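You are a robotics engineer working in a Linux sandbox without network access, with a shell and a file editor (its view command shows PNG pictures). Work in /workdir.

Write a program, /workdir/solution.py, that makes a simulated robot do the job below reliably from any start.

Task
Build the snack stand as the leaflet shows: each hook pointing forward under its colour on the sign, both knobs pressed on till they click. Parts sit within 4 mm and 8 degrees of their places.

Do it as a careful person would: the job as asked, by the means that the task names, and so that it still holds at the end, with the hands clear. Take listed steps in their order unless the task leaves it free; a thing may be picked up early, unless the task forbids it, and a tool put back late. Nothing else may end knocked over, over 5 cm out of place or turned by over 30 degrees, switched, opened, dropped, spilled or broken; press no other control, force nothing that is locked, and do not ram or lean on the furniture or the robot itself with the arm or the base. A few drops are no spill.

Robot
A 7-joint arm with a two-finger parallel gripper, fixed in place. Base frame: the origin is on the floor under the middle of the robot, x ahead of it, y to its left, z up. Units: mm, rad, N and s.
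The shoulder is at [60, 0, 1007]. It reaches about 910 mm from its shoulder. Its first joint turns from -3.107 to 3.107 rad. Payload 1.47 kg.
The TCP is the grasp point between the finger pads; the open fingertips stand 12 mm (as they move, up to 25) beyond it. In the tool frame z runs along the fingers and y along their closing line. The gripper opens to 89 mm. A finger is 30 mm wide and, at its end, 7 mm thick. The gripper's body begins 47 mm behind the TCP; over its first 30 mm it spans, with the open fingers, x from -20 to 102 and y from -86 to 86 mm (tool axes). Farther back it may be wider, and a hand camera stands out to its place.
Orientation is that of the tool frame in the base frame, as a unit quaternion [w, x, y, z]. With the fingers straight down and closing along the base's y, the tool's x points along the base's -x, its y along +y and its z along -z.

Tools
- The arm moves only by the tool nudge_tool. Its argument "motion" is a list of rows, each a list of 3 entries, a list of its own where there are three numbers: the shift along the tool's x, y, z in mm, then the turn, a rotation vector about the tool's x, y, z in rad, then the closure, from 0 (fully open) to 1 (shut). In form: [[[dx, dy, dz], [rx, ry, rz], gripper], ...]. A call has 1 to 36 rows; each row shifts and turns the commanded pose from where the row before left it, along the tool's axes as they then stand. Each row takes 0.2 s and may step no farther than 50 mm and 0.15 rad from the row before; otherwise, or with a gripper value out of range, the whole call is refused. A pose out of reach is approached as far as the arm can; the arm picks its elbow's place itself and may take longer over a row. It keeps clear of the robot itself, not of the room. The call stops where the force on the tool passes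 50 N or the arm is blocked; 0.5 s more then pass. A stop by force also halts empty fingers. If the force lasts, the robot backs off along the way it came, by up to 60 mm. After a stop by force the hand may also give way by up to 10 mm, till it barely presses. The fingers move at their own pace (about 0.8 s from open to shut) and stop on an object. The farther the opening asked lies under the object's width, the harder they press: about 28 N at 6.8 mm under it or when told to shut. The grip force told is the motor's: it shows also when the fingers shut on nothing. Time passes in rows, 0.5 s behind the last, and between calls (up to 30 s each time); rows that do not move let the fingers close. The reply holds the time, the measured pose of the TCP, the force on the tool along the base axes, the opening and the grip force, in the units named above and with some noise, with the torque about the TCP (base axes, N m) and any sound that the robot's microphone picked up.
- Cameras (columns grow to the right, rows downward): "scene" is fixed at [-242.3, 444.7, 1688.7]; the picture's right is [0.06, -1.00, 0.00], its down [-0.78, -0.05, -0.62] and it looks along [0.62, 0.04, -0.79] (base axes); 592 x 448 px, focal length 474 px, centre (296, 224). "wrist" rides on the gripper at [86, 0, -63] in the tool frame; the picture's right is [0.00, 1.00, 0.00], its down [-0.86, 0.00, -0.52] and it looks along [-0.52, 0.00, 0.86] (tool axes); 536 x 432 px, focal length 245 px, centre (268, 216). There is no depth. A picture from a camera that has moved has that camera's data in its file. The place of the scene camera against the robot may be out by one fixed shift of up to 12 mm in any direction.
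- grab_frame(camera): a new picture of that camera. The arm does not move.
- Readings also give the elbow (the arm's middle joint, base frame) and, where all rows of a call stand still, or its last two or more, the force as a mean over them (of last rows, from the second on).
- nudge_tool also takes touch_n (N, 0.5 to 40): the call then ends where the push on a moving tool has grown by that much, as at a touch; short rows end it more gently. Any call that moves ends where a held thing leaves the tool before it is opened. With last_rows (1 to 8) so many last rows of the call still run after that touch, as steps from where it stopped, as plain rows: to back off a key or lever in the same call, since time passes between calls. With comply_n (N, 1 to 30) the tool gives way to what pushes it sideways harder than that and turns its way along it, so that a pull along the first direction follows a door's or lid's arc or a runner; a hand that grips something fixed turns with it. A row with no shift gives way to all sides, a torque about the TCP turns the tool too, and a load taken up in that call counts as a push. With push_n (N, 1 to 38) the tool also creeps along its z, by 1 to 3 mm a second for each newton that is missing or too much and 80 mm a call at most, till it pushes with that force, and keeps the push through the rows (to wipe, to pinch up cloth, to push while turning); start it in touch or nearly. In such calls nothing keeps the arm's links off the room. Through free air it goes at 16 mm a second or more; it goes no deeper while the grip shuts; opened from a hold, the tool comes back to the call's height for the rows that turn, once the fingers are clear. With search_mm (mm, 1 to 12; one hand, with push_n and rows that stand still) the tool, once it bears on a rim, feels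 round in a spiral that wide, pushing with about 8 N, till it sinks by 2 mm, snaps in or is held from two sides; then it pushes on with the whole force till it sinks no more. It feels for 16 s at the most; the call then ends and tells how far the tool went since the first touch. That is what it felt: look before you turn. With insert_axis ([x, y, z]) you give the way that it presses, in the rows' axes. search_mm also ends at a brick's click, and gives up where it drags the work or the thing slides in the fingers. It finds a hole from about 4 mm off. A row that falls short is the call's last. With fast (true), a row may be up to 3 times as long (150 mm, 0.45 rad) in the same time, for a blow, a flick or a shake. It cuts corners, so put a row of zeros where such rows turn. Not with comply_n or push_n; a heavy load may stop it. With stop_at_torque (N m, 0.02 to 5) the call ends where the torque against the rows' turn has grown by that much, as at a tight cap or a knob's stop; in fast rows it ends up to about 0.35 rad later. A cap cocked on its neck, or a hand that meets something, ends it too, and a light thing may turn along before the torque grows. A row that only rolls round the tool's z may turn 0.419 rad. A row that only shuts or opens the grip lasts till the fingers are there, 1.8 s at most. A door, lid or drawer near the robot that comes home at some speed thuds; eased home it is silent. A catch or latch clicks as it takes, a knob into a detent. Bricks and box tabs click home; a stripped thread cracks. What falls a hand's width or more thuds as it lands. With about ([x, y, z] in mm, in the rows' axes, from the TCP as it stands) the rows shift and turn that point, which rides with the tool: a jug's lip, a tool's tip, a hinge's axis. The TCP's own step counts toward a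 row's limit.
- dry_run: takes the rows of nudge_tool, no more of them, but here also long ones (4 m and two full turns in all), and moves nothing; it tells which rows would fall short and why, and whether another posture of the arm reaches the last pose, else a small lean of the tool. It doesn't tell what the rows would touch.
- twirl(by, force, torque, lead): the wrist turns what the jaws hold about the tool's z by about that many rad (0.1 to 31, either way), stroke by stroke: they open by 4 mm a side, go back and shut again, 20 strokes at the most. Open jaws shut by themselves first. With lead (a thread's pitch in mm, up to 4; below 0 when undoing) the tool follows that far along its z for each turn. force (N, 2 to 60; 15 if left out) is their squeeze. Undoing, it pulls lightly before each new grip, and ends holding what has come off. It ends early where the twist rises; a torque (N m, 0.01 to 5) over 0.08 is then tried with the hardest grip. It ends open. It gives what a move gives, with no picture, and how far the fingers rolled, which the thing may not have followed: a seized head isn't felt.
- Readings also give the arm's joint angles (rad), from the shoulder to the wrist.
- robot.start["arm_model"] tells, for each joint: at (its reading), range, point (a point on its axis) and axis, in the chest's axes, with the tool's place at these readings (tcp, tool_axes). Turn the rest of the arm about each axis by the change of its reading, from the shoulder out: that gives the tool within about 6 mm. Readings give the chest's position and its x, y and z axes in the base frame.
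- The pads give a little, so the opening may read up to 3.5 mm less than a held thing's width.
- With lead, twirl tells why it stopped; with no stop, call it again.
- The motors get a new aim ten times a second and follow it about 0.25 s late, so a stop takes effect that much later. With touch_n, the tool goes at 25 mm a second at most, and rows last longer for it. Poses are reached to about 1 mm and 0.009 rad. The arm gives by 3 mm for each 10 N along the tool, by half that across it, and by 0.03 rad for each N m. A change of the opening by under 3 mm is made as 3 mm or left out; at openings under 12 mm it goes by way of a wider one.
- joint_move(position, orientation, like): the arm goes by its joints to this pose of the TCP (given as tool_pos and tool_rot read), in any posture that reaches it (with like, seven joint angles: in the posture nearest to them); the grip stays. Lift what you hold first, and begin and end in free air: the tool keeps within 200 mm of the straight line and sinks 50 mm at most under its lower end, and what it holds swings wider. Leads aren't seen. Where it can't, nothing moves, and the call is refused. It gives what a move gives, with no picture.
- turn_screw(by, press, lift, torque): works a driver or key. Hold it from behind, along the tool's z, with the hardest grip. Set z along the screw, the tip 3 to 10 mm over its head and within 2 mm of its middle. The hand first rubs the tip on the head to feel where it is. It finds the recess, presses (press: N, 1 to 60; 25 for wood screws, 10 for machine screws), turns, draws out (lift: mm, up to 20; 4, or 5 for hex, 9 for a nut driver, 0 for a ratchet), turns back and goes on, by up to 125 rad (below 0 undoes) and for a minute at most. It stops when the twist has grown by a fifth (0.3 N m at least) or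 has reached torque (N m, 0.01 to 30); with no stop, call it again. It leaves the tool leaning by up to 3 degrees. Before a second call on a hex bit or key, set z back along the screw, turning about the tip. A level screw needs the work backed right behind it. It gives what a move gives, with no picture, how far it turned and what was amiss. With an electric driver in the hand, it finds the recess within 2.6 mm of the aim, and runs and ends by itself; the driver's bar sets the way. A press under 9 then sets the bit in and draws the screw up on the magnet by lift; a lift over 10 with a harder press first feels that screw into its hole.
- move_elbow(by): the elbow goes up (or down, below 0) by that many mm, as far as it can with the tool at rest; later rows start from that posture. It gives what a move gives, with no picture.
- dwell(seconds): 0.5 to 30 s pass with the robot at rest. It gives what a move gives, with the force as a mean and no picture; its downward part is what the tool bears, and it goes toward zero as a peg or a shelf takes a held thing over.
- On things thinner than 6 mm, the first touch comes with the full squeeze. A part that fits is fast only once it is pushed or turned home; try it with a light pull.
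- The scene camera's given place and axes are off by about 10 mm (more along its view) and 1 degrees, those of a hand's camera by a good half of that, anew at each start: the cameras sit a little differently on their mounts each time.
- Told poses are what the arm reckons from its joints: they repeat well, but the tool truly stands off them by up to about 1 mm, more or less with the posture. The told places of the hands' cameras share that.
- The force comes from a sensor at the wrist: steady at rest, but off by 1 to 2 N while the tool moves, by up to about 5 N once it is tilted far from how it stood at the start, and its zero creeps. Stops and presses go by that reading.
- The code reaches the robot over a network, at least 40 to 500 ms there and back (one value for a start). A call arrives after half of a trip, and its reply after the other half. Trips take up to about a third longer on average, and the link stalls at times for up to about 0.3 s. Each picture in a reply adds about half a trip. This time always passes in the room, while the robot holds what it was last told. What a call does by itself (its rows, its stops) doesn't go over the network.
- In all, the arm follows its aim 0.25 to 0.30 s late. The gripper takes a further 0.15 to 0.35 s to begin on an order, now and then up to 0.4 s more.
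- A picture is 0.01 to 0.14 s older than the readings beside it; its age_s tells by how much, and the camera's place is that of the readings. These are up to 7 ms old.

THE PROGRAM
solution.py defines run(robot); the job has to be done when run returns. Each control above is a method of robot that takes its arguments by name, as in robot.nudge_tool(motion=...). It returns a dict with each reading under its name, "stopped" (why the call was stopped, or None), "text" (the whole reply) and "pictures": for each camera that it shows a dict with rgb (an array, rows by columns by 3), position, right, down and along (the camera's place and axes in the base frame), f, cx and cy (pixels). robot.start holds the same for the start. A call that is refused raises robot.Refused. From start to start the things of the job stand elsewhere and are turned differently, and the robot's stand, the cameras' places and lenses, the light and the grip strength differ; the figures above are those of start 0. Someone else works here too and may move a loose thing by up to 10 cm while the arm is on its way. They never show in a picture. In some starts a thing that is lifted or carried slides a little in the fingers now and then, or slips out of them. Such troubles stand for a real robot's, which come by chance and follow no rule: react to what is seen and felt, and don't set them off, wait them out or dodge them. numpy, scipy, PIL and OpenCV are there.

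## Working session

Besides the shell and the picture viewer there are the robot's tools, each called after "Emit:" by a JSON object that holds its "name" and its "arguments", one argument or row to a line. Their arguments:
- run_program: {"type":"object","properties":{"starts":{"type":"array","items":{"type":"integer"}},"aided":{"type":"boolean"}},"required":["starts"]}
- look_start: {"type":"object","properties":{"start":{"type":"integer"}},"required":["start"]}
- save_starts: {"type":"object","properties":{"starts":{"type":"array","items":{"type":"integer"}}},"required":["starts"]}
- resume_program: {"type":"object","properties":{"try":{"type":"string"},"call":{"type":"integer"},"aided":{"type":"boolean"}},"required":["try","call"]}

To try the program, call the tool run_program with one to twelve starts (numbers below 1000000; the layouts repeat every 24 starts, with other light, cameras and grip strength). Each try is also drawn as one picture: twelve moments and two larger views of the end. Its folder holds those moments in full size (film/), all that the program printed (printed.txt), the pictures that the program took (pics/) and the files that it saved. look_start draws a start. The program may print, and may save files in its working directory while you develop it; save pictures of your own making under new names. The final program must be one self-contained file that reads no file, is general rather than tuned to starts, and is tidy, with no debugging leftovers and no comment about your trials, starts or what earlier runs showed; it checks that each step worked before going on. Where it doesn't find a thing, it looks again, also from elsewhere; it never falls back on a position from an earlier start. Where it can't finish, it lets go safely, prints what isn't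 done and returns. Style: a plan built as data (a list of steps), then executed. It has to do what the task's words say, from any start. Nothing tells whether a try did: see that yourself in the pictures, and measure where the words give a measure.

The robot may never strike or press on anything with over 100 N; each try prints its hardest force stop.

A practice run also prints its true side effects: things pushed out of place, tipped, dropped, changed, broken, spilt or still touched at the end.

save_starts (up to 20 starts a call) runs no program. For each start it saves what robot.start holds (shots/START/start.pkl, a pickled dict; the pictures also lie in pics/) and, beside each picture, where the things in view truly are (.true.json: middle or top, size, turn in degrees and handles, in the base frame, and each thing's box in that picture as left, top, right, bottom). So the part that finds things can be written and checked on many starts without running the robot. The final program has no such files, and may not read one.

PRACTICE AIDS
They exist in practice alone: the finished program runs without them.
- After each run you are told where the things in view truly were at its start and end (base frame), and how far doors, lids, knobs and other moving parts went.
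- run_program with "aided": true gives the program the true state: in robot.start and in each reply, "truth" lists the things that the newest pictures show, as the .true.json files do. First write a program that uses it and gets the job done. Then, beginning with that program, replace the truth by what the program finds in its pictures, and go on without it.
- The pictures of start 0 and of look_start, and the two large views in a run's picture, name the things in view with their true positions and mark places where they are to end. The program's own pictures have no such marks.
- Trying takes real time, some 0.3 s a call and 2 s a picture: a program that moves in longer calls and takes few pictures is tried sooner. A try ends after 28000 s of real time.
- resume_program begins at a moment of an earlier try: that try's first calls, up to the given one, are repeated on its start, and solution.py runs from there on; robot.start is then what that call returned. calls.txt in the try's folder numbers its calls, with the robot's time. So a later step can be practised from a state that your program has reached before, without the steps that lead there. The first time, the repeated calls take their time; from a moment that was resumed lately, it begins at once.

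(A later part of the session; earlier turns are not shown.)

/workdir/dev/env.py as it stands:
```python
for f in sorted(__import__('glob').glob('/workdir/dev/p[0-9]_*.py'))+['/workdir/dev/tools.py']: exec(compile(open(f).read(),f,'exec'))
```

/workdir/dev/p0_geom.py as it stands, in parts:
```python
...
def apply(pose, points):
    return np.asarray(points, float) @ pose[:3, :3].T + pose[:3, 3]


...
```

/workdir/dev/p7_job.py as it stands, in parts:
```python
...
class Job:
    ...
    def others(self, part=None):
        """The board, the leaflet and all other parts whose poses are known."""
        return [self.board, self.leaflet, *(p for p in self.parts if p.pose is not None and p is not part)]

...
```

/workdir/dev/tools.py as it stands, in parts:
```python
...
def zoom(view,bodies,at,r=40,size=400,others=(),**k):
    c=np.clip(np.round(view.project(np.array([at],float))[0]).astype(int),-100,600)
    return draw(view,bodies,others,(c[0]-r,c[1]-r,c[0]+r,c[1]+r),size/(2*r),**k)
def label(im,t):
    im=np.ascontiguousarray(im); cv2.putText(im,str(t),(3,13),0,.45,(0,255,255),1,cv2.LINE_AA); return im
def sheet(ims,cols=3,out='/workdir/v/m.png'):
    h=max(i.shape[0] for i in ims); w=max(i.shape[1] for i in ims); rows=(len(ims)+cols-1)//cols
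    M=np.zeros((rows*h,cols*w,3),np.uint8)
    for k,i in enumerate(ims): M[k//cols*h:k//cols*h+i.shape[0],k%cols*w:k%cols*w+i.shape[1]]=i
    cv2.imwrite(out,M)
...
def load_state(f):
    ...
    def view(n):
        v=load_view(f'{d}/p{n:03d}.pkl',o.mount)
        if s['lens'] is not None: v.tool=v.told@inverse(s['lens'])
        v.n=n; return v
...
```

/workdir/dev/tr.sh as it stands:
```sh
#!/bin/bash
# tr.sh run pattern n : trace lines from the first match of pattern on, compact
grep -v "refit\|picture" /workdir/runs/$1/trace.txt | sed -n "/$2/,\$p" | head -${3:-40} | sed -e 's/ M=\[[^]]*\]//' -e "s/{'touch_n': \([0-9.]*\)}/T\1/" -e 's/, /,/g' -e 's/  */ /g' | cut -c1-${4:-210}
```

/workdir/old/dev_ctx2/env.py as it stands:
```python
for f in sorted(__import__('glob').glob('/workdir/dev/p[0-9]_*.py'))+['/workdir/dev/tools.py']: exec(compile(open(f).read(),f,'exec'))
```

```bash
cd /workdir/dev; ./tr.sh 019_start22 "fit the left post" 200 190 | grep -v "^ #.*nudge[0-9]* t=.*o=88" | cut -c1-200
```

```text
===== fit the left post call 112 cpu 50
 #113 joint0 t=255.3 p=[350.1,323.6,1108.2] F=[1.5,-0.1,-0.1] o=88.8/0.1 q=[1.0,-0.5,-0.1,2.3,-0.1,0.9,0.2] ez=1289
IDENT post True [229.2,106.8,-0.5] [-21,6,-2] [0.74,0.32] | est-true [0.2,-1.2,-1.2] true [230.0,111.0,132.0] yaw -45.0 tilt 0
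PICK post cost 0.1 (0,0,228) spot [0.0,0.0,8.0] tilt 0.24 -> 0.26 goal [-125.0,100.0,5.5] [0,0,-1309]
 #118 nudge1 t=263.6 p=[629.0,279.1,1033.7] F=[0.8,0.4,0.1] o=36.0/0.1 q=[0.8,0.3,-0.4,1.6,0.1,1.0,-0.1] ez=1269
 #119 nudge1 t=264.5 p=[622.2,275.0,1026.0] F=[0.7,0.2,-0.1] o=36.0/0.0 q=[0.8,0.3,-0.4,1.5,0.1,1.0,-0.0] ez=1267
 #121 nudge1 t=265.6 p=[621.4,274.0,1026.5] F=[0.6,0.4,-0.2] o=36.0/0.0 q=[0.8,0.3,-0.4,1.5,0.1,1.1,-0.0] ez=1267
 #122 nudge12 T4 t=268.7 p=[630.6,278.7,983.5] F=[0.8,0.3,-0.1] o=36.0/0.0 q=[0.8,0.4,-0.4,1.6,0.2,1.0,-0.0] ez=1258
 #123 nudge1 t=270.1 p=[630.7,278.6,983.1] F=[0.5,0.3,-0.2] o=8.0/28.1 q=[0.8,0.4,-0.4,1.6,0.2,1.0,-0.0] ez=1257
 #124 nudge9 T12 t=272.6 p=[630.6,278.3,1028.3] F=[0.8,0.3,-1.4] o=8.0/27.6 q=[0.8,0.4,-0.4,1.5,0.2,1.1,-0.0] ez=1260
 #125 joint0 t=273.9 p=[630.8,278.4,1027.9] F=[0.8,0.2,-1.2] o=8.0/27.3 q=[0.5,0.4,-0.1,1.5,0.0,1.1,0.1] ez=1262
 #126 nudge2 t=274.9 p=[630.6,278.0,1057.8] F=[0.7,0.3,-1.3] o=8.0/28.4 q=[0.5,0.4,-0.1,1.4,0.0,1.2,0.1] ez=1262
 #127 nudge12 t=276.6 p=[510.8,362.6,1050.4] F=[0.7,0.4,-0.2] o=0.0/21.3 q=[0.7,0.2,0.0,1.7,-0.0,1.1,0.0] ez=1289 stopped in row 5: the held thing left the tool; the commanded pose is now th
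fit the left post: stopped in row 5: the held thing left the tool; the commanded pose is now the measured one
HOME twist 0.0
 #128 nudge6 t=278.6 p=[349.2,320.9,1107.8] F=[1.6,-0.2,0.1] o=0.0/21.2 q=[0.7,-0.5,0.1,2.3,0.0,0.9,0.0] ez=1289
 #134 joint0 t=294.4 p=[484.1,396.9,1031.9] F=[0.5,0.4,-0.2] o=88.8/0.0 q=[0.6,0.4,0.1,1.4,-0.0,1.4,-1.4] ez=1262
IDENT post True [206.7,37.5,5.8] [51,-1538,55] [0.53,0.57,0.48,0.42] | est-true [-0.1,-1.6,-5.2] true [76.0,30.0,15.0] yaw 49.0 tilt 90
===== fit the left post call 138 cpu 54
IDENT post True [207.3,37.1,2.2] [47,-1520,56] [0.49,0.56] | est-true [0.6,-1.7,-6.4] true [76.0,30.0,15.0] yaw 49.0 tilt 90
PICK post cost 5.4 (0,0,228) spot [-7.0,0.0,19.0] tilt 0.05 -> 1.57 goal [-125.0,100.0,5.5] [0,0,-1963]
 #143 nudge1 t=310.7 p=[497.0,300.0,906.5] F=[0.3,0.4,-0.4] o=35.6/0.1 q=[0.6,0.3,-0.0,1.9,0.0,1.0,1.4] ez=1277
 #144 nudge33 t=318.0 p=[391.0,397.4,825.6] F=[0.6,0.1,-0.6] o=35.6/0.0 q=[0.4,0.4,0.4,2.0,-0.2,0.8,-1.5] ez=1262
 #146 nudge1 t=319.1 p=[390.7,398.3,826.4] F=[0.7,0.2,-0.6] o=35.6/0.1 q=[0.4,0.4,0.4,2.0,-0.2,0.8,-1.5] ez=1262
 #147 nudge12 T4 t=322.1 p=[390.2,398.8,780.6] F=[0.4,0.1,-0.6] o=35.6/0.0 q=[0.5,0.5,0.4,2.0,-0.2,0.7,-1.4] ez=1246
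 #148 nudge1 t=323.8 p=[390.1,398.8,780.6] F=[0.7,0.0,-0.3] o=7.6/27.3 q=[0.5,0.5,0.4,2.0,-0.2,0.7,-1.4] ez=1246
 #149 nudge12 T12 t=326.8 p=[389.5,399.1,840.4] F=[0.6,0.1,-1.6] o=7.6/28.2 q=[0.4,0.4,0.5,2.0,-0.1,0.8,-1.5] ez=1266
 #150 nudge26 t=332.7 p=[320.2,481.2,1036.9] F=[4.2,0.2,-2.8] o=7.6/27.4 q=[0.9,0.0,0.6,2.4,-2.0,1.2,2.5] ez=1299
HELD post off 17.1 vs grip [ 0.7 0.38 -0.16] [ -0.05 -46.03 2.06] 0.49/68 | est-true [1.5,-0.3,-0.3] true [-129.0,45.0,185.0] yaw -123.0 tilt 3
 #152 joint0 t=334.2 p=[319.8,481.0,1037.4] F=[4.2,0.1,-2.8] o=7.6/27.8 q=[0.9,0.0,0.6,2.4,-2.0,1.2,2.5] ez=1299
 #153 joint0 t=335.5 p=[320.0,480.9,1037.2] F=[4.2,0.1,-2.9] o=7.6/27.7 q=[0.9,0.0,0.6,2.4,-2.0,1.2,2.5] ez=1299
 #154 joint0 t=336.8 p=[320.0,480.9,1037.2] F=[4.3,0.1,-3.0] o=7.6/28.0 q=[0.9,0.0,0.6,2.4,-2.0,1.2,2.5] ez=1299
 #155 nudge2 t=337.9 p=[357.1,517.5,1035.6] F=[4.4,0.2,-2.8] o=7.6/27.7 q=[0.9,0.2,0.5,2.2,-2.1,1.3,2.5] ez=1286
HELD post off 15.4 vs grip [0.6 0.99 0.36] [ 0.01 -6.22 -4.01] 0.47/68 | est-true [4.1,3.7,0.3] true [-127.0,100.0,185.0] yaw -123.0 tilt 0
 #157 joint0 t=339.4 p=[357.2,517.1,1035.3] F=[4.5,0.0,-3.0] o=7.6/28.1 q=[1.2,0.2,0.1,2.2,-2.1,1.2,2.5] ez=1287
 #158 nudge1 t=340.3 p=[355.8,517.4,1036.5] F=[4.1,0.2,-2.6] o=7.6/28.0 q=[1.2,0.2,0.1,2.2,-2.1,1.2,2.5] ez=1289
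HELD post off 0.8 vs grip [0.7 0.93 0.32] [ 0.06 -8.14 -5.16] 0.46/68 | est-true [4.0,2.8,0.7] true [-130.0,97.0,185.0] yaw -123.0 tilt 2
 #160 nudge3 T4 t=341.8 p=[357.1,516.5,1025.4] F=[4.0,0.1,-2.8] o=7.6/28.0 q=[1.2,0.2,0.1,2.2,-2.1,1.2,2.5] ez=1286
 #161 nudge1 T6 t=342.6 p=[357.1,516.6,1025.5] F=[4.3,0.2,-2.7] o=7.6/28.0 q=[1.2,0.2,0.1,2.2,-2.1,1.2,2.5] ez=1287
 #162 nudge10 T4 t=344.6 p=[357.3,517.6,1021.4] F=[4.6,0.2,-1.7] o=7.6/27.9 q=[1.2,0.2,0.1,2.2,-2.1,1.2,2.5] ez=1285 stopped in row 6: TOUCH
LOWERED left 33.7 of 38 [-126.1,100.7,39.2] [-4,1,-1962]
 #163 nudge2 t=345.6 p=[356.9,517.3,1036.5] F=[4.2,0.1,-2.6] o=7.6/28.1 q=[1.2,0.2,0.1,2.2,-2.1,1.2,2.5] ez=1289
 #164 nudge1 t=346.5 p=[356.8,516.5,1035.3] F=[4.5,0.2,-2.6] o=7.6/27.7 q=[1.2,0.2,0.1,2.2,-2.1,1.2,2.5] ez=1289
HELD post off 0.5 vs grip [0.63 0.93 0.29] [ 0.03 -6.84 -4.76] 0.45/68 | est-true [4.1,3.3,0.2] true [-129.0,96.0,184.0] yaw -123.0 tilt 2
 #166 nudge3 T4 t=348.0 p=[358.2,517.7,1025.7] F=[4.2,0.2,-2.6] o=7.6/27.9 q=[1.2,0.2,0.1,2.2,-2.1,1.2,2.5] ez=1286
 #167 nudge1 T6 t=348.8 p=[358.0,517.6,1025.7] F=[4.2,0.1,-2.7] o=7.6/27.8 q=[1.2,0.2,0.1,2.2,-2.1,1.2,2.5] ez=1286
 #168 nudge1 T6 t=349.7 p=[358.0,517.6,1025.7] F=[4.2,0.1,-2.8] o=7.6/27.9 q=[1.2,0.2,0.1,2.2,-2.1,1.2,2.5] ez=1286
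 #169 nudge1 T6 t=350.5 p=[358.0,517.6,1025.7] F=[4.3,0.1,-2.8] o=7.6/27.5 q=[1.2,0.2,0.1,2.2,-2.1,1.2,2.5] ez=1286
 #170 nudge1 T6 t=351.3 p=[358.0,518.7,1026.5] F=[4.4,0.2,-2.8] o=7.6/28.3 q=[1.2,0.2,0.1,2.2,-2.1,1.2,2.5] ez=1286
 #171 nudge11 T4 t=353.2 p=[358.0,518.6,1021.4] F=[4.3,0.0,-1.3] o=7.6/28.0 q=[1.2,0.2,0.1,2.2,-2.1,1.2,2.5] ez=1285 stopped in row 6: TOUCH
LOWERED left 33.6 of 38 [-126.3,102.7,39.1] [-1,6,-1963]
 #172 nudge2 t=354.3 p=[358.0,518.6,1035.8] F=[4.2,0.1,-2.8] o=7.6/28.3 q=[1.2,0.2,0.1,2.2,-2.1,1.2,2.5] ez=1288
 #173 nudge1 t=355.2 p=[356.7,516.7,1036.0] F=[4.2,-0.1,-3.0] o=7.6/27.7 q=[1.2,0.2,0.1,2.2,-2.1,1.2,2.5] ez=1289
HELD post off 0.1 vs grip [0.62 0.92 0.33] [ 0.05 -6.82 -5.06] 0.45/68 | est-true [3.7,3.6,-0.3] true [-129.0,96.0,185.0] yaw -123.0 tilt 2
 #175 nudge3 T4 t=356.7 p=[355.5,515.9,1025.9] F=[4.3,0.1,-2.8] o=7.6/28.1 q=[1.2,0.2,0.1,2.2,-2.1,1.2,2.5] ez=1287
 #176 nudge1 T6 t=357.5 p=[356.7,515.8,1025.9] F=[4.3,0.0,-2.6] o=7.6/28.0 q=[1.2,0.2,0.1,2.2,-2.1,1.2,2.5] ez=1287
 #177 nudge1 T6 t=358.3 p=[355.7,515.8,1025.9] F=[4.3,0.2,-2.6] o=7.6/27.8 q=[1.2,0.2,0.1,2.2,-2.1,1.2,2.5] ez=1287
 #178 nudge1 T6 t=359.2 p=[355.9,515.7,1026.1] F=[4.4,0.1,-2.8] o=7.6/27.8 q=[1.2,0.2,0.1,2.2,-2.1,1.2,2.5] ez=1287
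 #179 nudge1 T6 t=360.0 p=[356.5,516.5,1025.6] F=[4.2,0.0,-2.9] o=7.6/27.8 q=[1.2,0.2,0.1,2.2,-2.1,1.2,2.5] ez=1286
 #180 nudge10 T4 t=361.9 p=[356.7,516.4,1021.3] F=[4.6,0.1,-1.3] o=7.6/28.4 q=[1.2,0.2,0.1,2.2,-2.1,1.2,2.5] ez=1285 stopped in row 6: TOUCH
LOWERED left 33.3 of 38 [-124.2,100.1,38.8] [5,1,-1969]
 #181 nudge2 t=363.0 p=[356.4,516.3,1036.0] F=[4.0,-0.1,-2.7] o=7.6/28.1 q=[1.2,0.2,0.1,2.2,-2.1,1.2,2.5] ez=1289
 #182 nudge1 t=363.9 p=[357.6,515.7,1036.9] F=[4.2,0.2,-2.8] o=7.6/27.7 q=[1.2,0.1,0.1,2.2,-2.1,1.2,2.5] ez=1289
HELD post off 0.2 vs grip [0.68 0.97 0.32] [ 0.05 -7.34 -4.68] 0.46/68 | est-true [4.1,3.2,0.4] true [-128.0,97.0,185.0] yaw -123.0 tilt 2
 #184 nudge3 T4 t=365.4 p=[357.2,516.1,1026.4] F=[4.2,0.1,-2.7] o=7.6/27.3 q=[1.2,0.2,0.1,2.2,-2.1,1.2,2.5] ez=1287
 #185 nudge1 T6 t=366.2 p=[357.7,515.2,1026.2] F=[4.0,-0.2,-2.7] o=7.6/28.3 q=[1.2,0.2,0.1,2.2,-2.1,1.2,2.5] ez=1287
 #186 nudge1 T6 t=367.0 p=[358.2,514.9,1026.1] F=[4.1,-0.3,-2.5] o=7.6/27.4 q=[1.2,0.2,0.1,2.2,-2.1,1.2,2.5] ez=1287
 #187 nudge10 T4 t=368.9 p=[357.4,515.8,1021.4] F=[4.3,0.2,-1.5] o=7.6/27.7 q=[1.2,0.2,0.1,2.2,-2.1,1.2,2.5] ez=1286 stopped in row 6: TOUCH
LOWERED left 33.2 of 38 [-125.1,100.3,38.7] [-4,4,-1963]
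 #188 nudge2 t=370.0 p=[357.5,515.6,1036.4] F=[4.2,0.2,-2.6] o=7.6/28.1 q=[1.2,0.1,0.1,2.2,-2.1,1.2,2.5] ez=1289
 #189 nudge1 t=370.9 p=[357.4,515.6,1035.9] F=[4.2,0.2,-2.6] o=7.6/28.0 q=[1.2,0.2,0.1,2.2,-2.1,1.2,2.5] ez=1289
HELD post off 0.3 vs grip [0.63 0.94 0.33] [ 0.05 -8.14 -4.66] 0.47/68 | est-true [3.8,3.2,-0.2] true [-128.0,97.0,185.0] yaw -123.0 tilt 3
 #191 nudge3 T4 t=372.4 p=[355.2,518.0,1025.4] F=[4.4,0.0,-2.9] o=7.6/28.2 q=[1.2,0.2,0.1,2.2,-2.1,1.2,2.5] ez=1286
 #192 nudge10 T4 t=374.2 p=[355.3,518.1,1021.5] F=[4.3,0.0,-1.4] o=7.6/27.9 q=[1.2,0.2,0.1,2.2,-2.1,1.2,2.5] ez=1285 stopped in row 6: TOUCH
LOWERED left 33.7 of 38 [-126.2,100.1,39.2] [3,-2,-1962]
 #193 nudge2 t=375.3 p=[355.7,517.9,1035.3] F=[4.3,0.2,-2.7] o=7.6/28.2 q=[1.2,0.2,0.1,2.2,-2.1,1.2,2.5] ez=1288
 #194 nudge1 t=376.1 p=[357.2,516.9,1035.7] F=[4.3,0.1,-2.8] o=7.6/27.6 q=[1.2,0.2,0.1,2.2,-2.1,1.2,2.5] ez=1289
HELD post off 0.7 vs grip [0.62 0.95 0.29] [ 0.06 -6.18 -4.51] 0.47/68 | est-true [4.5,3.2,-0.2] true [-129.0,97.0,185.0] yaw -123.0 tilt 2
 #196 nudge3 T4 t=377.8 p=[358.7,518.9,1025.9] F=[4.2,0.1,-2.7] o=7.6/28.2 q=[1.2,0.2,0.1,2.2,-2.1,1.2,2.5] ez=1286
 #197 nudge11 T4 t=379.7 p=[358.5,519.0,1021.6] F=[4.4,0.0,-1.2] o=7.6/27.9 q=[1.2,0.2,0.1,2.2,-2.1,1.2,2.5] ez=1285 stopped in row 7: TOUCH
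LOWERED left 33.8 of 38 [-125.0,102.1,39.3] [-1,-4,-1963]
 #198 nudge2 t=380.8 p=[358.3,518.6,1035.5] F=[4.3,-0.2,-2.9] o=7.6/27.5 q=[1.2,0.2,0.2,2.2,-2.1,1.2,2.5] ez=1288
 #199 nudge1 t=381.7 p=[355.9,516.7,1035.4] F=[4.3,-0.1,-2.9] o=7.6/27.9 q=[1.2,0.2,0.2,2.2,-2.1,1.2,2.5] ez=1289
HELD post off 0.4 vs grip [0.69 0.94 0.33] [ 0.05 -7.23 -4.97] 0.47/68 | est-true [3.4,3.3,-0.5] true [-129.0,97.0,185.0] yaw -123.0 tilt 2
 #201 nudge3 T4 t=383.1 p=[355.3,514.8,1025.7] F=[4.3,0.1,-2.9] o=7.6/27.9 q=[1.2,0.2,0.2,2.2,-2.1,1.2,2.5] ez=1287
 #202 nudge1 T6 t=384.0 p=[355.5,514.9,1025.8] F=[4.3,0.2,-3.0] o=7.6/27.7 q=[1.2,0.2,0.2,2.2,-2.1,1.2,2.5] ez=1287
 #203 nudge11 T4 t=385.8 p=[355.4,515.2,1021.5] F=[4.2,0.0,-1.5] o=7.6/28.0 q=[1.2,0.2,0.2,2.2,-2.1,1.2,2.5] ez=1286 stopped in row 6: TOUCH
LOWERED left 33.7 of 38 [-125.0,97.4,39.2] [-1,-2,-1968]
 #204 nudge2 t=386.9 p=[355.2,515.2,1035.5] F=[4.1,0.0,-2.8] o=7.6/27.7 q=[1.2,0.2,0.2,2.2,-2.1,1.2,2.5] ez=1289
fit the left post: the post does not go in
 #205 nudge26 t=392.8 p=[355.4,515.3,1036.1] F=[0.5,0.4,-1.0] o=7.6/28.4 q=[0.8,0.4,0.3,1.3,-0.1,1.4,-1.3] ez=1253
 #206 nudge9 t=395.2 p=[354.1,359.5,843.0] F=[0.4,0.2,-1.7] o=7.6/28.2 q=[0.6,0.2,0.2,2.2,0.0,0.8,-1.6] ez=1288
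HELD post off 15.3 vs grip [ 0.74 0.36 -0.18] [ 0.08 -47.19 -1.52] 0.52/65 | est-true [-0.0,-0.4,-0.9] true [79.0,-24.0,76.0] yaw 48.0 tilt 90
 #208 nudge2 t=396.7 p=[390.3,397.3,843.3] F=[0.6,-0.1,-1.5] o=7.6/28.0 q=[0.7,0.3,0.2,2.0,0.1,0.8,-1.6] ez=1269
HELD post off 1.0 vs grip [ 0.89 0.4 -0.09] [ 0.04 -48.84 0.73] 0.67/74 | est-true [-0.2,-1.2,-1.6] true [76.0,29.0,73.0] yaw 45.0 tilt 87
 #210 nudge3 T4 t=398.3 p=[390.2,397.0,832.4] F=[1.0,0.2,-1.1] o=7.6/27.8 q=[0.7,0.3,0.2,2.0,0.1,0.8,-1.6] ez=1267
 #211 nudge1 T6 t=399.2 p=[390.0,397.1,832.8] F=[0.5,0.1,-1.6] o=7.6/28.1 q=[0.7,0.3,0.2,2.0,0.1,0.8,-1.6] ez=1267
 #212 nudge1 T6 t=400.0 p=[390.0,397.0,832.7] F=[0.4,0.1,-1.7] o=7.6/27.9 q=[0.7,0.3,0.2,2.0,0.1,0.8,-1.6] ez=1267
 #213 nudge1 T6 t=400.8 p=[391.0,397.0,832.5] F=[0.2,0.2,-1.5] o=7.6/28.2 q=[0.7,0.3,0.2,2.0,0.1,0.8,-1.6] ez=1267
 #214 nudge10 T4 t=403.5 p=[391.0,397.2,818.2] F=[0.9,0.3,-1.2] o=7.6/28.1 q=[0.7,0.4,0.2,2.0,0.1,0.8,-1.6] ez=1263
 #215 nudge6 T4 t=405.3 p=[390.7,396.0,789.1] F=[0.6,0.2,-1.2] o=7.6/28.3 q=[0.7,0.4,0.2,2.1,0.1,0.7,-1.6] ez=1254
 #216 nudge11 T4 t=407.6 p=[390.7,396.8,781.1] F=[-0.1,0.4,0.6] o=7.6/28.0 q=[0.7,0.4,0.2,2.0,0.0,0.7,-1.6] ez=1250 stopped in row 8: TOUCH
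LOWERED left 3.4 of 52 [208.3,36.4,5.6] [43,-1533,54]
 #217 nudge1 t=409.1 p=[391.0,396.3,780.9] F=[0.5,0.2,-0.5] o=36.0/0.0 q=[0.7,0.4,0.2,2.0,0.0,0.7,-1.6] ez=1250
 #218 nudge4 t=410.5 p=[394.2,393.0,824.6] F=[0.4,0.0,-0.9] o=36.0/0.1 q=[0.7,0.3,0.2,2.0,0.1,0.8,-1.6] ez=1265
HOME twist 0.2
 #219 nudge17 t=414.6 p=[351.4,319.8,1108.3] F=[1.7,0.2,-0.6] o=36.0/0.0 q=[0.6,-0.5,0.2,2.3,0.2,0.9,-0.1] ez=1287
===== fit the left post call 219 cpu 56
IDENT post True [208.3,33.7,-9.1] [45,-1481,36] [0.6,0.67] | est-true [0.4,-1.9,-12.7] true [77.0,29.0,15.0] yaw 49.0 tilt 90
fit the left post: no grip on the post
HOME twist 0.5
 #225 joint0 t=428.5 p=[440.9,364.0,903.3] F=[0.3,0.0,-0.5] o=88.8/0.0 q=[0.6,0.3,0.1,1.9,-0.0,1.0,-1.4] ez=1278
===== fit the left post call 226 cpu 60
IDENT post True [208.2,34.0,-1.3] [33,-1484,43] [0.63,0.4] | est-true [0.2,-1.1,-5.2] true [77.0,29.0,15.0] yaw 49.0 tilt 90
PICK post cost 3.7 (0,0,228) spot [7.0,0.0,16.0] tilt 0.18 -> 1.31 goal [-125.0,100.0,5.5] [0,0,-1309]
 #231 nudge1 t=443.1 p=[508.0,336.5,899.0] F=[0.3,0.4,-0.3] o=36.4/0.0 q=[0.8,0.4,-0.2,1.8,0.1,1.0,0.4] ez=1262
 #232 nudge23 t=448.4 p=[392.3,396.0,826.8] F=[0.2,0.6,-0.4] o=36.4/0.1 q=[0.7,0.4,0.2,2.0,-0.3,0.8,-1.2] ez=1263
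 #234 nudge1 t=449.5 p=[391.6,397.3,825.5] F=[0.4,0.4,-0.4] o=36.4/0.1 q=[0.8,0.4,0.2,2.0,-0.3,0.8,-1.2] ez=1263
 #235 nudge12 T4 t=452.5 p=[398.1,390.9,782.4] F=[0.1,0.6,-0.3] o=36.4/0.1 q=[0.8,0.4,0.1,2.0,-0.4,0.7,-1.2] ez=1249
 #236 nudge1 t=453.9 p=[398.4,391.3,782.4] F=[1.1,1.4,-0.4] o=8.0/27.8 q=[0.8,0.4,0.1,2.0,-0.4,0.7,-1.2] ez=1249
 #237 nudge12 T12 t=455.8 p=[398.7,391.1,814.3] F=[0.1,0.5,-0.4] o=0.0/22.8 q=[0.8,0.4,0.2,2.0,-0.3,0.8,-1.3] ez=1259 stopped in row 7: the held thing left the tool; the commanded pose is no
fit the left post: stopped in row 7: the held thing left the tool; the commanded pose is now the measured one
HOME twist 0.3
 #238 nudge17 t=459.9 p=[349.9,321.1,1107.5] F=[1.7,-0.1,0.1] o=0.0/22.9 q=[0.7,-0.5,0.1,2.3,0.1,0.9,-0.0] ez=1288
IDENT post True [206.9,32.9,8.0] [18,-1546,46] [0.46,0.63] | est-true [0.6,-0.5,-4.0] true [75.0,28.0,15.0] yaw 47.0 tilt 90
===== fit the left post call 243 cpu 62
IDENT post True [206.1,27.5,-0.9] [5,-1520,38] [0.49,0.7] | est-true [-0.1,-4.0,-9.5] true [75.0,28.0,15.0] yaw 47.0 tilt 90
fit the left post: no grip on the post
HOME twist 0.1
===== fit the left post call 248 cpu 66
IDENT post True [206.8,33.1,8.0] [11,-1549,57] [0.48,0.63] | est-true [0.5,-0.5,-4.3] true [75.0,28.0,15.0] yaw 47.0 tilt 90
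fit the left post: no grip on the post
HOME twist 0.1
===== fit the left post call 253 cpu 69
IDENT post True [206.0,28.3,2.1] [-5,-1529,50] [0.55,0.64] | est-true [-0.3,-3.3,-7.5] true [75.0,28.0,15.0] yaw 47.0 tilt 90
fit the left post: no grip on the post
HOME twist 0.5
 #258 joint0 t=513.2 p=[459.0,373.1,906.7] F=[0.7,0.0,-0.4] o=88.8/0.1 q=[0.6,0.3,0.1,1.8,-0.0,1.0,-0.9] ez=1270
HOME twist 0.2
not done: fit the left post,fit the right post,fit the rail,fit the left hook,fit the middle hook,fit the right hook,check the hooks,fit the sign,fit the left knob,press the left knob on,fit
```

```bash
cd /workdir/dev; grep -v "^  \|HOME\|CAL" ../runs/019_start17/trace.txt | sed -n '8,60p' | cut -c1-200; echo; grep -v "^  \|HOME\|CAL" ../runs/019_start17/trace.txt | sed -n '/fit the left knob/,$p' | grep "IDENT\|PICK" | head -24 | cut -c1-200
```

```text
IDENT rail True [-360.2, -136.9, 0.0] [0, 0, 180] [0.63, 0.65] | est-true [1.4, 1.2, -0.7] true [-362.0, -138.0, 12.0] yaw -35.0 tilt 0
IDENT knob True [137.5, -155.1, 11.2] [-1622, -877, -1622] [0.54, 0.48] | est-true [0.5, 0.7, -0.4] true [145.0, -144.0, 12.0] yaw -169.0 tilt 90
IDENT knob True [-72.7, 186.1, 2.2] [430, -1528, 430] [0.4, 0.42] | est-true [1.2, 0.2, -0.4] true [-86.0, 179.0, 3.0] yaw 27.0 tilt 90
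===== secure the knobs call 47 cpu 27
IDENT knob True [137.6, -155.2, 11.2] [-1618, -881, -1618] [0.52, 0.52] | est-true [0.5, 0.6, -0.4] true [145.0, -144.0, 12.0] yaw -169.0 tilt 90
PICK knob cost 4.1 (0, 0, 18) spot [0.0, 0.0, 15.0] tilt 0.00 -> 0.00 goal [14.0, -80.0, 14.2] [0, -1571, 0]
secure the knobs: stopped in row 22: the held thing left the tool; the commanded pose is now the measured one
IDENT knob True [11.9, -78.2, 28.0] [-2515, 1883, 0] [0.39, 0.43] | est-true [1.0, 0.4, -0.7] true [11.0, -79.0, 15.0] yaw 108.0 tilt 180
===== secure the knobs call 69 cpu 46
IDENT knob True [12.1, -78.0, 28.0] [-2471, 1940, 0] [0.42, 0.41] | est-true [1.2, 0.6, -0.7] true [11.0, -79.0, 15.0] yaw 108.0 tilt 180
PICK knob cost 32.4 (0, 0, 18) spot [0.0, 0.0, 18.0] tilt 0.00 -> 0.00 goal [-0.0, -80.0, 31.0] [3142, 0, 0]
HELD knob off 3.3 vs grip [ 2.44 -0.6  -1.21] [  2.49 -31.45   0.62] 0.63/91 | est-true [-0.1, -0.3, 0.7] true [-2.0, -80.0, 27.0] yaw -175.0 tilt 180
HELD knob off 1.1 vs grip [ 3.11 -0.55 -1.8 ] [ 10.53 -38.3   -5.56] 0.68/92 | est-true [-0.1, -0.3, 1.4] true [-0.0, -79.0, 26.0] yaw -175.0 tilt 178
LOWERED left -0.8 of 0 [-0.2, -80.3, 30.2] [-3138, 1, -1]
IDENT knob True [-72.4, 186.0, 1.8] [375, -1445, 438] [0.55, 0.52] | est-true [1.3, 0.4, 0.4] true [-86.0, 179.0, 3.0] yaw 27.0 tilt 90
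secure the knobs: no grip on the knob
===== secure the knobs call 98 cpu 76
IDENT knob True [0.6, -79.7, 28.0] [3130, -264, 0] [0.44, 0.42] | est-true [1.1, 0.3, -0.7] true [-0.0, -80.0, 15.0] yaw -175.0 tilt 180
PICK knob cost 32.4 (0, 0, 18) spot [0.0, 0.0, 18.0] tilt 0.00 -> 0.00 goal [-0.0, -80.0, 31.0] [3142, 0, 0]
HELD knob off 3.7 vs grip [ 2.82 -0.89 -0.92] [-10.74 -33.34  -4.75] 0.66/91 | est-true [0.1, -0.2, 1.1] true [-2.0, -79.0, 27.0] yaw -68.0 tilt 179
HELD knob off 0.3 vs grip [ 2.82 -1.04 -0.91] [-17.53 -34.12  -5.89] 0.65/91 | est-true [-0.5, -0.1, 0.3] true [0.0, -79.0, 27.0] yaw -68.0 tilt 178
LOWERED left -1.0 of 0 [0.4, -79.5, 30.0] [3142, 8, 0]
IDENT knob True [-72.1, 186.0, 2.2] [425, -1529, 425] [0.48, 0.48] | est-true [1.7, 0.2, -0.4] true [-86.0, 179.0, 3.0] yaw 27.0 tilt 90
secure the knobs: no grip on the knob
===== secure the knobs call 131 cpu 106
IDENT knob True [1.2, -79.8, 28.0] [-3136, 182, 0] [0.43, 0.44] | est-true [0.2, 0.2, -0.7] true [1.0, -80.0, 15.0] yaw -68.0 tilt 180
PICK knob cost 32.4 (0, 0, 18) spot [0.0, 0.0, 18.0] tilt 0.00 -> 0.00 goal [-0.0, -80.0, 31.0] [3142, 0, 0]
HELD knob off 3.7 vs grip [ 2.85 -0.8  -1.23] [ -8.06 -30.71  -3.17] 0.67/91 | est-true [-0.2, -0.6, 0.9] true [-2.0, -79.0, 28.0] yaw 43.0 tilt 179
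HELD knob off 0.9 vs grip [ 3.4  -0.88 -1.74] [ -5.49 -34.16 -13.98] 0.65/92 | est-true [-0.7, 0.7, 1.1] true [1.0, -80.0, 27.0] yaw 43.0 tilt 178
LOWERED left -1.1 of 0 [0.2, -80.5, 29.9] [-3137, -1, -1]
IDENT knob True [-72.4, 186.2, 2.3] [376, -1450, 438] [0.5, 0.47] | est-true [1.3, 0.6, 0.8] true [-86.0, 179.0, 3.0] yaw 27.0 tilt 90
secure the knobs: no grip on the knob
===== secure the knobs call 164 cpu 136
IDENT knob True [1.0, -79.9, 28.0] [3132, -239, 0] [0.41, 0.42] | est-true [0.7, 0.8, -0.7] true [0.0, -81.0, 15.0] yaw 43.0 tilt 180
PICK knob cost 32.4 (0, 0, 18) spot [0.0, 0.0, 18.0] tilt 0.00 -> 0.00 goal [-0.0, -80.0, 31.0] [3142, 0, 0]
HELD knob off 2.2 vs grip [ 1.54 -0.64 -0.43] [  2.71 -31.2   -1.67] 0.67/91 | est-true [-0.7, 0.3, 0.5] true [-0.0, -80.0, 28.0] yaw 52.0 tilt 180
HELD knob off 0.1 vs grip [ 1.6  -0.6  -0.48] [  4.64 -30.29  -2.47] 0.66/91 | est-true [-0.2, 0.3, 1.1] true [0.0, -81.0, 26.0] yaw 51.0 tilt 178
LOWERED left -1.1 of 0 [0.1, -79.9, 29.9] [-3136, -6, 6]
IDENT knob True [-72.4, 186.0, 2.1] [355, -1445, 461] [0.52, 0.45] | est-true [1.3, 0.5, 0.8] true [-86.0, 179.0, 3.0] yaw 27.0 tilt 90
secure the knobs: no grip on the knob
===== secure the knobs call 193 cpu 169
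IDENT knob True [0.4, -79.7, 28.0] [3142, -15, 0] [0.46, 0.4] | est-true [0.9, 0.3, -0.7] true [-0.0, -80.0, 15.0] yaw 52.0 tilt 180
PICK knob cost 32.4 (0, 0, 18) spot [0.0, 0.0, 18.0] tilt 0.00 -> 0.00 goal [-0.0, -80.0, 31.0] [2902, 1202, 0]
HELD knob off 2.1 vs grip [ 1.1  -0.73 -0.71] [ -7.32 -32.7    0.18] 0.68/91 | est-true [2.1, 2.0, 0.6] true [-3.0, -81.0, 27.0] yaw -59.0 tilt 179
HELD knob off 0.1 vs grip [ 1.14 -0.78 -0.74] [ -8.74 -32.54  -3.56] 0.68/91 | est-true [1.9, 1.8, 0.8] true [-2.0, -83.0, 27.0] yaw -59.0 tilt 178
LOWERED left -0.9 of 0 [0.5, -79.7, 30.1] [2902, 1202, 6]
IDENT knob True [-72.2, 186.4, 2.2] [426, -1529, 426] [0.49, 0.44] | est-true [1.6, 0.6, -0.4] true [-86.0, 179.0, 3.0] yaw 27.0 tilt 90
secure the knobs: no grip on the knob
===== secure the knobs call 225 cpu 200
IDENT knob True [-0.2, -80.5, 28.0] [2825, 1375, 0] [0.43, 0.37] | est-true [0.9, 0.2, -0.7] true [-1.0, -81.0, 15.0] yaw -59.0 tilt 180
PICK knob cost 32.4 (0, 0, 18) spot [0.0, 0.0, 18.0] tilt 0.00 -> 0.00 goal [-0.0, -80.0, 31.0] [3142, 0, 0]
HELD knob off 2.5 vs grip [ 1.2  -0.59 -1.38] [  5.83 -33.68  -1.61] 0.66/91 | est-true [-0.1, -0.2, 0.7] true [-0.0, -80.0, 28.0] yaw -59.0 tilt 180
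HELD knob off 0.2 vs grip [ 1.36 -0.54 -1.49] [  7.54 -35.17  -0.44] 0.66/91 | est-true [0.1, -0.2, 0.7] true [0.0, -79.0, 27.0] yaw -59.0 tilt 178

IDENT knob True [-0.1, -95.1, 28.0] [2921, -1155, 0] [0.41, 0.39] | est-true [1.0, -0.2, -0.7] true [-1.0, -95.0, 15.0] yaw -56.0 tilt 180
PICK knob cost 32.4 (0, 0, 18) spot [0.0, 0.0, 18.0] tilt 0.00 -> 0.00 goal [-0.0, -80.0, 31.0] [2902, 1202, 0]
IDENT knob True [-0.5, -81.2, 28.0] [2897, 1215, 0] [0.37, 0.39] | est-true [0.7, -0.5, -0.7] true [-1.0, -81.0, 15.0] yaw -124.0 tilt 180
PICK knob cost 32.4 (0, 0, 18) spot [0.0, 0.0, 18.0] tilt 0.00 -> 0.00 goal [-0.0, -80.0, 31.0] [3142, 0, 0]
IDENT knob True [0.5, -80.2, 28.0] [3132, 249, 0] [0.37, 0.39] | est-true [0.9, -0.2, -0.7] true [-0.0, -80.0, 15.0] yaw 32.0 tilt 180
PICK knob cost 32.4 (0, 0, 18) spot [0.0, 0.0, 18.0] tilt 0.00 -> 0.00 goal [-0.0, -80.0, 31.0] [3142, 0, 0]
IDENT knob True [0.1, -76.8, 28.0] [1392, -2817, 0] [0.4, 0.38, 0.27, 0.28] | est-true [1.2, -0.3, -0.7] true [-1.0, -76.0, 15.0] yaw 53.0 tilt 180
PICK knob cost 32.4 (0, 0, 18) spot [0.0, 0.0, 18.0] tilt 0.00 -> 0.00 goal [-0.0, -80.0, 31.0] [3142, 0, 0]
IDENT knob True [0.5, -93.8, 30.0] [2860, -1167, 22] [0.4, 0.4] | est-true [0.8, -0.4, 1.3] true [-0.0, -94.0, 15.0] yaw 104.0 tilt 180
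PICK knob cost 32.3 (0, 0, 18) spot [0.0, 0.0, 18.0] tilt 0.05 -> 0.00 goal [-0.0, -80.0, 31.0] [3142, 0, 0]
IDENT knob True [1.7, -79.3, 30.5] [3082, 269, -24] [0.39, 0.47] | est-true [0.5, 0.0, 1.8] true [1.0, -80.0, 15.0] yaw 111.0 tilt 180
PICK knob cost 32.1 (0, 0, 18) spot [0.0, 0.0, 15.0] tilt 0.05 -> 0.00 goal [-0.0, -80.0, 31.0] [2902, 1202, 0]
IDENT knob True [-1.1, -80.3, 29.2] [2785, 1408, -46] [0.39, 0.42] | est-true [1.2, -0.0, 0.5] true [-3.0, -81.0, 15.0] yaw -10.0 tilt 180
PICK knob cost 32.3 (0, 0, 18) spot [0.0, 0.0, 18.0] tilt 0.04 -> 0.00 goal [-0.0, -80.0, 31.0] [3142, 0, 0]
IDENT knob False [-17.8, -81.3, 29.2] [2717, -1494, 7] [] | est-true [0.8, -0.3, 0.5] true [-19.0, -81.0, 15.0] yaw 3.0 tilt 180
IDENT knob True [-17.8, -81.7, 28.0] [-936, -2999, 0] [0.39, 0.34] | est-true [1.0, -0.3, -0.7] true [-19.0, -81.0, 15.0] yaw 3.0 tilt 180
PICK knob cost 32.4 (0, 0, 18) spot [0.0, 0.0, 18.0] tilt 0.00 -> 0.00 goal [-0.0, -80.0, 31.0] [3142, 0, 0]
IDENT knob True [0.5, -79.8, 28.0] [3142, -20, 0] [0.4, 0.31, 0.29, 0.27] | est-true [0.9, 0.2, -0.7] true [-0.0, -80.0, 15.0] yaw -1.0 tilt 180
PICK knob cost 32.4 (0, 0, 18) spot [0.0, 0.0, 18.0] tilt 0.00 -> 0.00 goal [-0.0, -80.0, 31.0] [3142, 0, 0]
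IDENT knob True [0.3, -79.1, 31.0] [3107, 78, -8] [0.35, 0.35, 0.37, 0.23] | est-true [0.6, 0.5, 2.3] true [-0.0, -80.0, 15.0] yaw 0.0 tilt 180
PICK knob cost 32.0 (0, 0, 18) spot [0.0, 0.0, 15.0] tilt 0.03 -> 0.00 goal [-0.0, -80.0, 31.0] [3142, 0, 0]
IDENT knob True [1.2, -79.5, 30.6] [3102, 118, -17] [0.43, 0.42] | est-true [1.5, 0.0, 2.0] true [-0.0, -80.0, 15.0] yaw 5.0 tilt 180
PICK knob cost 32.1 (0, 0, 18) spot [0.0, 0.0, 15.0] tilt 0.04 -> 0.00 goal [-0.0, -80.0, 31.0] [2902, 1202, 0]
IDENT knob True [-0.8, -81.7, 28.0] [2870, 1278, 0] [0.36, 0.39] | est-true [1.0, -0.3, -0.7] true [-2.0, -81.0, 15.0] yaw -112.0 tilt 180
```

```bash
cd /workdir/dev; grep -v "^  \|HOME\|CAL" ../runs/019_start6/trace.txt | sed -n '/fit the right knob/,$p' | cut -c1-200; echo; grep -v "^  #\|HOME\|CAL" ../runs/019_start23/trace.txt | sed -n '/check the stand/,$p' | cut -c1-200 | head -50
```

```text
===== fit the right knob call 365 cpu 86
IDENT knob True [-12.6, -79.1, 11.2] [2212, -20, 2212] [0.47, 0.51] | est-true [0.4, -0.9, -1.6] true [1.0, -78.0, 13.0] yaw -135.0 tilt 90
PICK knob cost 2.8 (0, 0, 18) spot [-7.0, 0.0, 15.0] tilt 0.00 -> 1.57 goal [125.0, 100.0, 257.5] [0, 0, -1702]
HELD knob off 6.4 vs grip [ 4.18 -0.89 -3.76] [-14.85  47.96  -8.47] 0.48/80 | est-true [0.0, -3.6, 4.4] true [123.0, 50.0, 298.0] yaw -131.0 tilt 0
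HELD knob off 0.4 vs grip [ 4.3  -1.14 -3.87] [-25.15  49.04  -8.87] 0.51/80 | est-true [-0.5, -3.8, 4.2] true [126.0, 103.0, 294.0] yaw -130.0 tilt 3
MISPLACED [[0.9, -0.8]]
LOWERED left 8.2 of 16 [125.9, 99.2, 265.7] [10, 6, -1703]
HELD knob off 0.2 vs grip [ 4.34 -1.29 -3.89] [-32.26  48.76  -9.31] 0.50/80 | est-true [-0.2, -4.1, 4.2] true [125.0, 104.0, 293.0] yaw -130.0 tilt 3
MISPLACED [[-1.1, -0.4]]
LOWERED left 8.3 of 16 [124.7, 101.5, 265.8] [7, 3, -1703]
HELD knob off 0.4 vs grip [ 4.49 -1.4  -4.  ] [-42.74  50.59  -6.61] 0.49/80 | est-true [0.1, -3.7, 5.0] true [125.0, 103.0, 293.0] yaw -129.0 tilt 3
MISPLACED [[0.2, -0.7]]
LOWERED left 8.7 of 16 [125.0, 98.8, 266.2] [3, 7, -1704]
HELD knob off 0.3 vs grip [ 4.53 -1.64 -4.01] [-57.14  50.06  -6.77] 0.50/79 | est-true [-0.8, -4.2, 4.3] true [125.0, 104.0, 293.0] yaw -128.0 tilt 3
MISPLACED [[-0.8, -0.6]]
LOWERED left 8.2 of 16 [125.7, 99.5, 265.7] [7, 5, -1707]
HELD knob off 0.3 vs grip [ 4.59 -1.88 -4.03] [-70.98  49.46  -7.98] 0.51/78 | est-true [-0.4, -3.5, 4.4] true [126.0, 103.0, 293.0] yaw -127.0 tilt 3
MISPLACED [[0.1, -0.6]]
LOWERED left 8.2 of 16 [123.8, 99.7, 265.7] [8, 6, -1699]
HELD knob off 0.3 vs grip [ 4.56 -2.08 -3.98] [-84.19  50.28  -7.04] 0.48/78 | est-true [0.2, -3.8, 4.3] true [125.0, 103.0, 293.0] yaw -127.0 tilt 3
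MISPLACED [[-1.1, -0.5]]
LOWERED left 8.5 of 16 [123.8, 102.4, 266.0] [-2, 1, -1705]
HELD knob off 0.3 vs grip [ 4.62 -2.31 -4.01] [-97.84  50.56  -7.5 ] 0.46/78 | est-true [-0.5, -3.3, 5.2] true [125.0, 103.0, 292.0] yaw -126.0 tilt 3
MISPLACED [[-0.5, -0.5]]
LOWERED left 17.0 of 16 [124.7, 97.2, 274.5] [3, 3, -1702]
fit the right knob: the knob does not go in
HELD knob off 6.8 vs grip [ 1.03 -0.91 -0.64] [ -4.91  -8.52 -20.17] 0.48/80 | est-true [1.0, -0.5, -0.5] true [-3.0, -78.0, 23.0] yaw -128.0 tilt 92
HELD knob off 0.2 vs grip [ 1.1  -0.91 -0.7 ] [ -6.17  -6.29 -17.51] 0.48/80 | est-true [1.5, -0.2, -0.4] true [0.0, -79.0, 26.0] yaw -140.0 tilt 89
LOWERED left 0.6 of 4 [-12.8, -79.5, 11.8] [2216, -20, 2201]
===== fit the right knob call 445 cpu 89
IDENT knob True [-13.7, -79.2, 11.2] [2190, -67, 2190] [0.4, 0.54] | est-true [-0.0, -0.9, -0.6] true [0.0, -79.0, 12.0] yaw -137.0 tilt 90
PICK knob cost 2.8 (0, 0, 18) spot [-7.0, 0.0, 15.0] tilt 0.00 -> 1.57 goal [125.0, 100.0, 257.5] [0, 0, -1702]
HELD knob off 6.0 vs grip [ 3.71 -0.85 -3.72] [ -8.46  45.08 -18.72] 0.47/79 | est-true [-0.4, -3.1, 3.9] true [123.0, 48.0, 297.0] yaw -132.0 tilt 1
HELD knob off 0.4 vs grip [ 3.86 -1.06 -3.92] [-19.41  47.77 -20.37] 0.48/80 | est-true [0.4, -3.4, 4.7] true [125.0, 103.0, 293.0] yaw -131.0 tilt 3
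MISPLACED [[-0.1, -0.6]]
LOWERED left 8.5 of 16 [124.4, 100.1, 266.0] [-1, 3, -1703]
HELD knob off 0.3 vs grip [ 3.95 -1.31 -3.93] [-30.68  47.54 -22.  ] 0.47/80 | est-true [-0.1, -3.9, 4.9] true [125.0, 103.0, 292.0] yaw -131.0 tilt 3
MISPLACED [[-0.3, -0.6]]
LOWERED left 8.2 of 16 [124.2, 101.0, 265.7] [2, -5, -1697]
HELD knob off 0.5 vs grip [ 4.16 -1.37 -4.12] [-40.76  50.39 -17.45] 0.49/79 | est-true [-0.4, -4.3, 4.3] true [126.0, 105.0, 294.0] yaw -130.0 tilt 3
MISPLACED [[-0.9, -0.4]]
LOWERED left 8.8 of 16 [123.9, 98.9, 266.3] [4, 4, -1701]
HELD knob off 0.3 vs grip [ 4.14 -1.68 -4.12] [-52.95  51.53 -20.62] 0.46/78 | est-true [0.4, -3.9, 5.1] true [125.0, 103.0, 292.0] yaw -129.0 tilt 3
MISPLACED [[-0.4, -0.5]]
LOWERED left 8.7 of 16 [125.6, 100.0, 266.2] [0, 4, -1703]
HELD knob off 0.3 vs grip [ 4.02 -1.87 -4.02] [-60.44  50.4  -23.79] 0.46/78 | est-true [0.1, -3.8, 5.2] true [125.0, 104.0, 292.0] yaw -129.0 tilt 3
MISPLACED [[-0.4, -0.6]]
LOWERED left 9.2 of 16 [123.5, 99.7, 266.7] [6, 4, -1701]
HELD knob off 6.1 vs grip [ 0.49 -0.85 -0.92] [  5.98   2.72 -32.76] 0.43/79 | est-true [-0.6, -1.3, 0.6] true [125.0, 104.0, 292.0] yaw -128.0 tilt 3
HELD knob off 0.6 vs grip [ 0.75 -0.72 -1.25] [ 15.11   7.62 -32.04] 0.48/80 | est-true [-0.2, -1.5, 0.1] true [125.0, 101.0, 297.0] yaw -132.0 tilt 1
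MISPLACED [[-1.0, -0.4]]
LOWERED left 4.2 of 16 [123.8, 102.4, 261.7] [12, 5, -1708]
IDENT knob True [124.4, 99.3, 261.2] [-36, -30, -1774] [0.36, 0.51] | est-true [0.5, -1.3, 0.3] true [124.0, 101.0, 275.0] yaw -132.0 tilt 0
===== press the right knob on call 515 cpu 93
===== check the stand call 525 cpu 93
the stand is built

===== check the stand call 406 cpu 54
      refit rail 0.61/225 [-0.4, 99.2, 188.5] [-3097, 9, -14]
      refit hook 0.59/186 [-75.4, 98.7, 201.7] [35, -19, 6]
      refit hook 0.68/248 [-76.1, 99.0, 202.2] [-4, 5, 7]
IDENT hook True [-76.1, 99.0, 202.2] [-4, 5, 7] [0.78, 0.58] | est-true [-0.4, 1.1, 4.9] true [-75.0, 53.0, 183.0] yaw -90.0 tilt 3
check the stand: the left hook is not seen in its place
===== check the stand call 418 cpu 55
      refit rail 0.61/222 [-0.8, 99.1, 188.6] [-3095, 11, -19]
      refit hook 0.58/184 [-75.8, 98.4, 201.6] [43, -33, 1]
      refit hook 0.68/249 [-76.0, 98.8, 201.8] [-6, 10, 6]
IDENT hook True [-76.0, 98.8, 201.8] [-6, 10, 6] [0.77, 0.6] | est-true [-0.5, 1.0, 4.6] true [-75.0, 53.0, 183.0] yaw -90.0 tilt 3
check the stand: the left hook is not seen in its place
not done: check the stand
```

```bash
cd /workdir/dev
ls ../runs/019_start6/s3[6-9]*_held.pkl ../runs/019_start6/s5*_held.pkl; cat > /tmp/a.py <<'E'
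exec(open('env.py').read())
fs=sorted(glob.glob('../runs/019_start6/s*_held.pkl'))
ims=[]
for f in [f for f in fs if int(f.split('/s')[-1][:3])>370][:2]+fs[-2:]:
    S=load_state(f); n=int(f.split('/s')[-1][:3]); v=S.view(n); k=[p for p in S.parts if p.held][0]
    ims.append(label(zoom(v,[k],apply(v.tool,k.middle),r=50,size=600,others=S.others(k),gamma=.55),n))
sheet(ims,2)
E
python3 /tmp/a.py
```

```text
../runs/019_start6/s383_held.pkl
../runs/019_start6/s385_held.pkl
../runs/019_start6/s392_held.pkl
../runs/019_start6/s399_held.pkl
../runs/019_start6/s502_held.pkl
../runs/019_start6/s504_held.pkl
```

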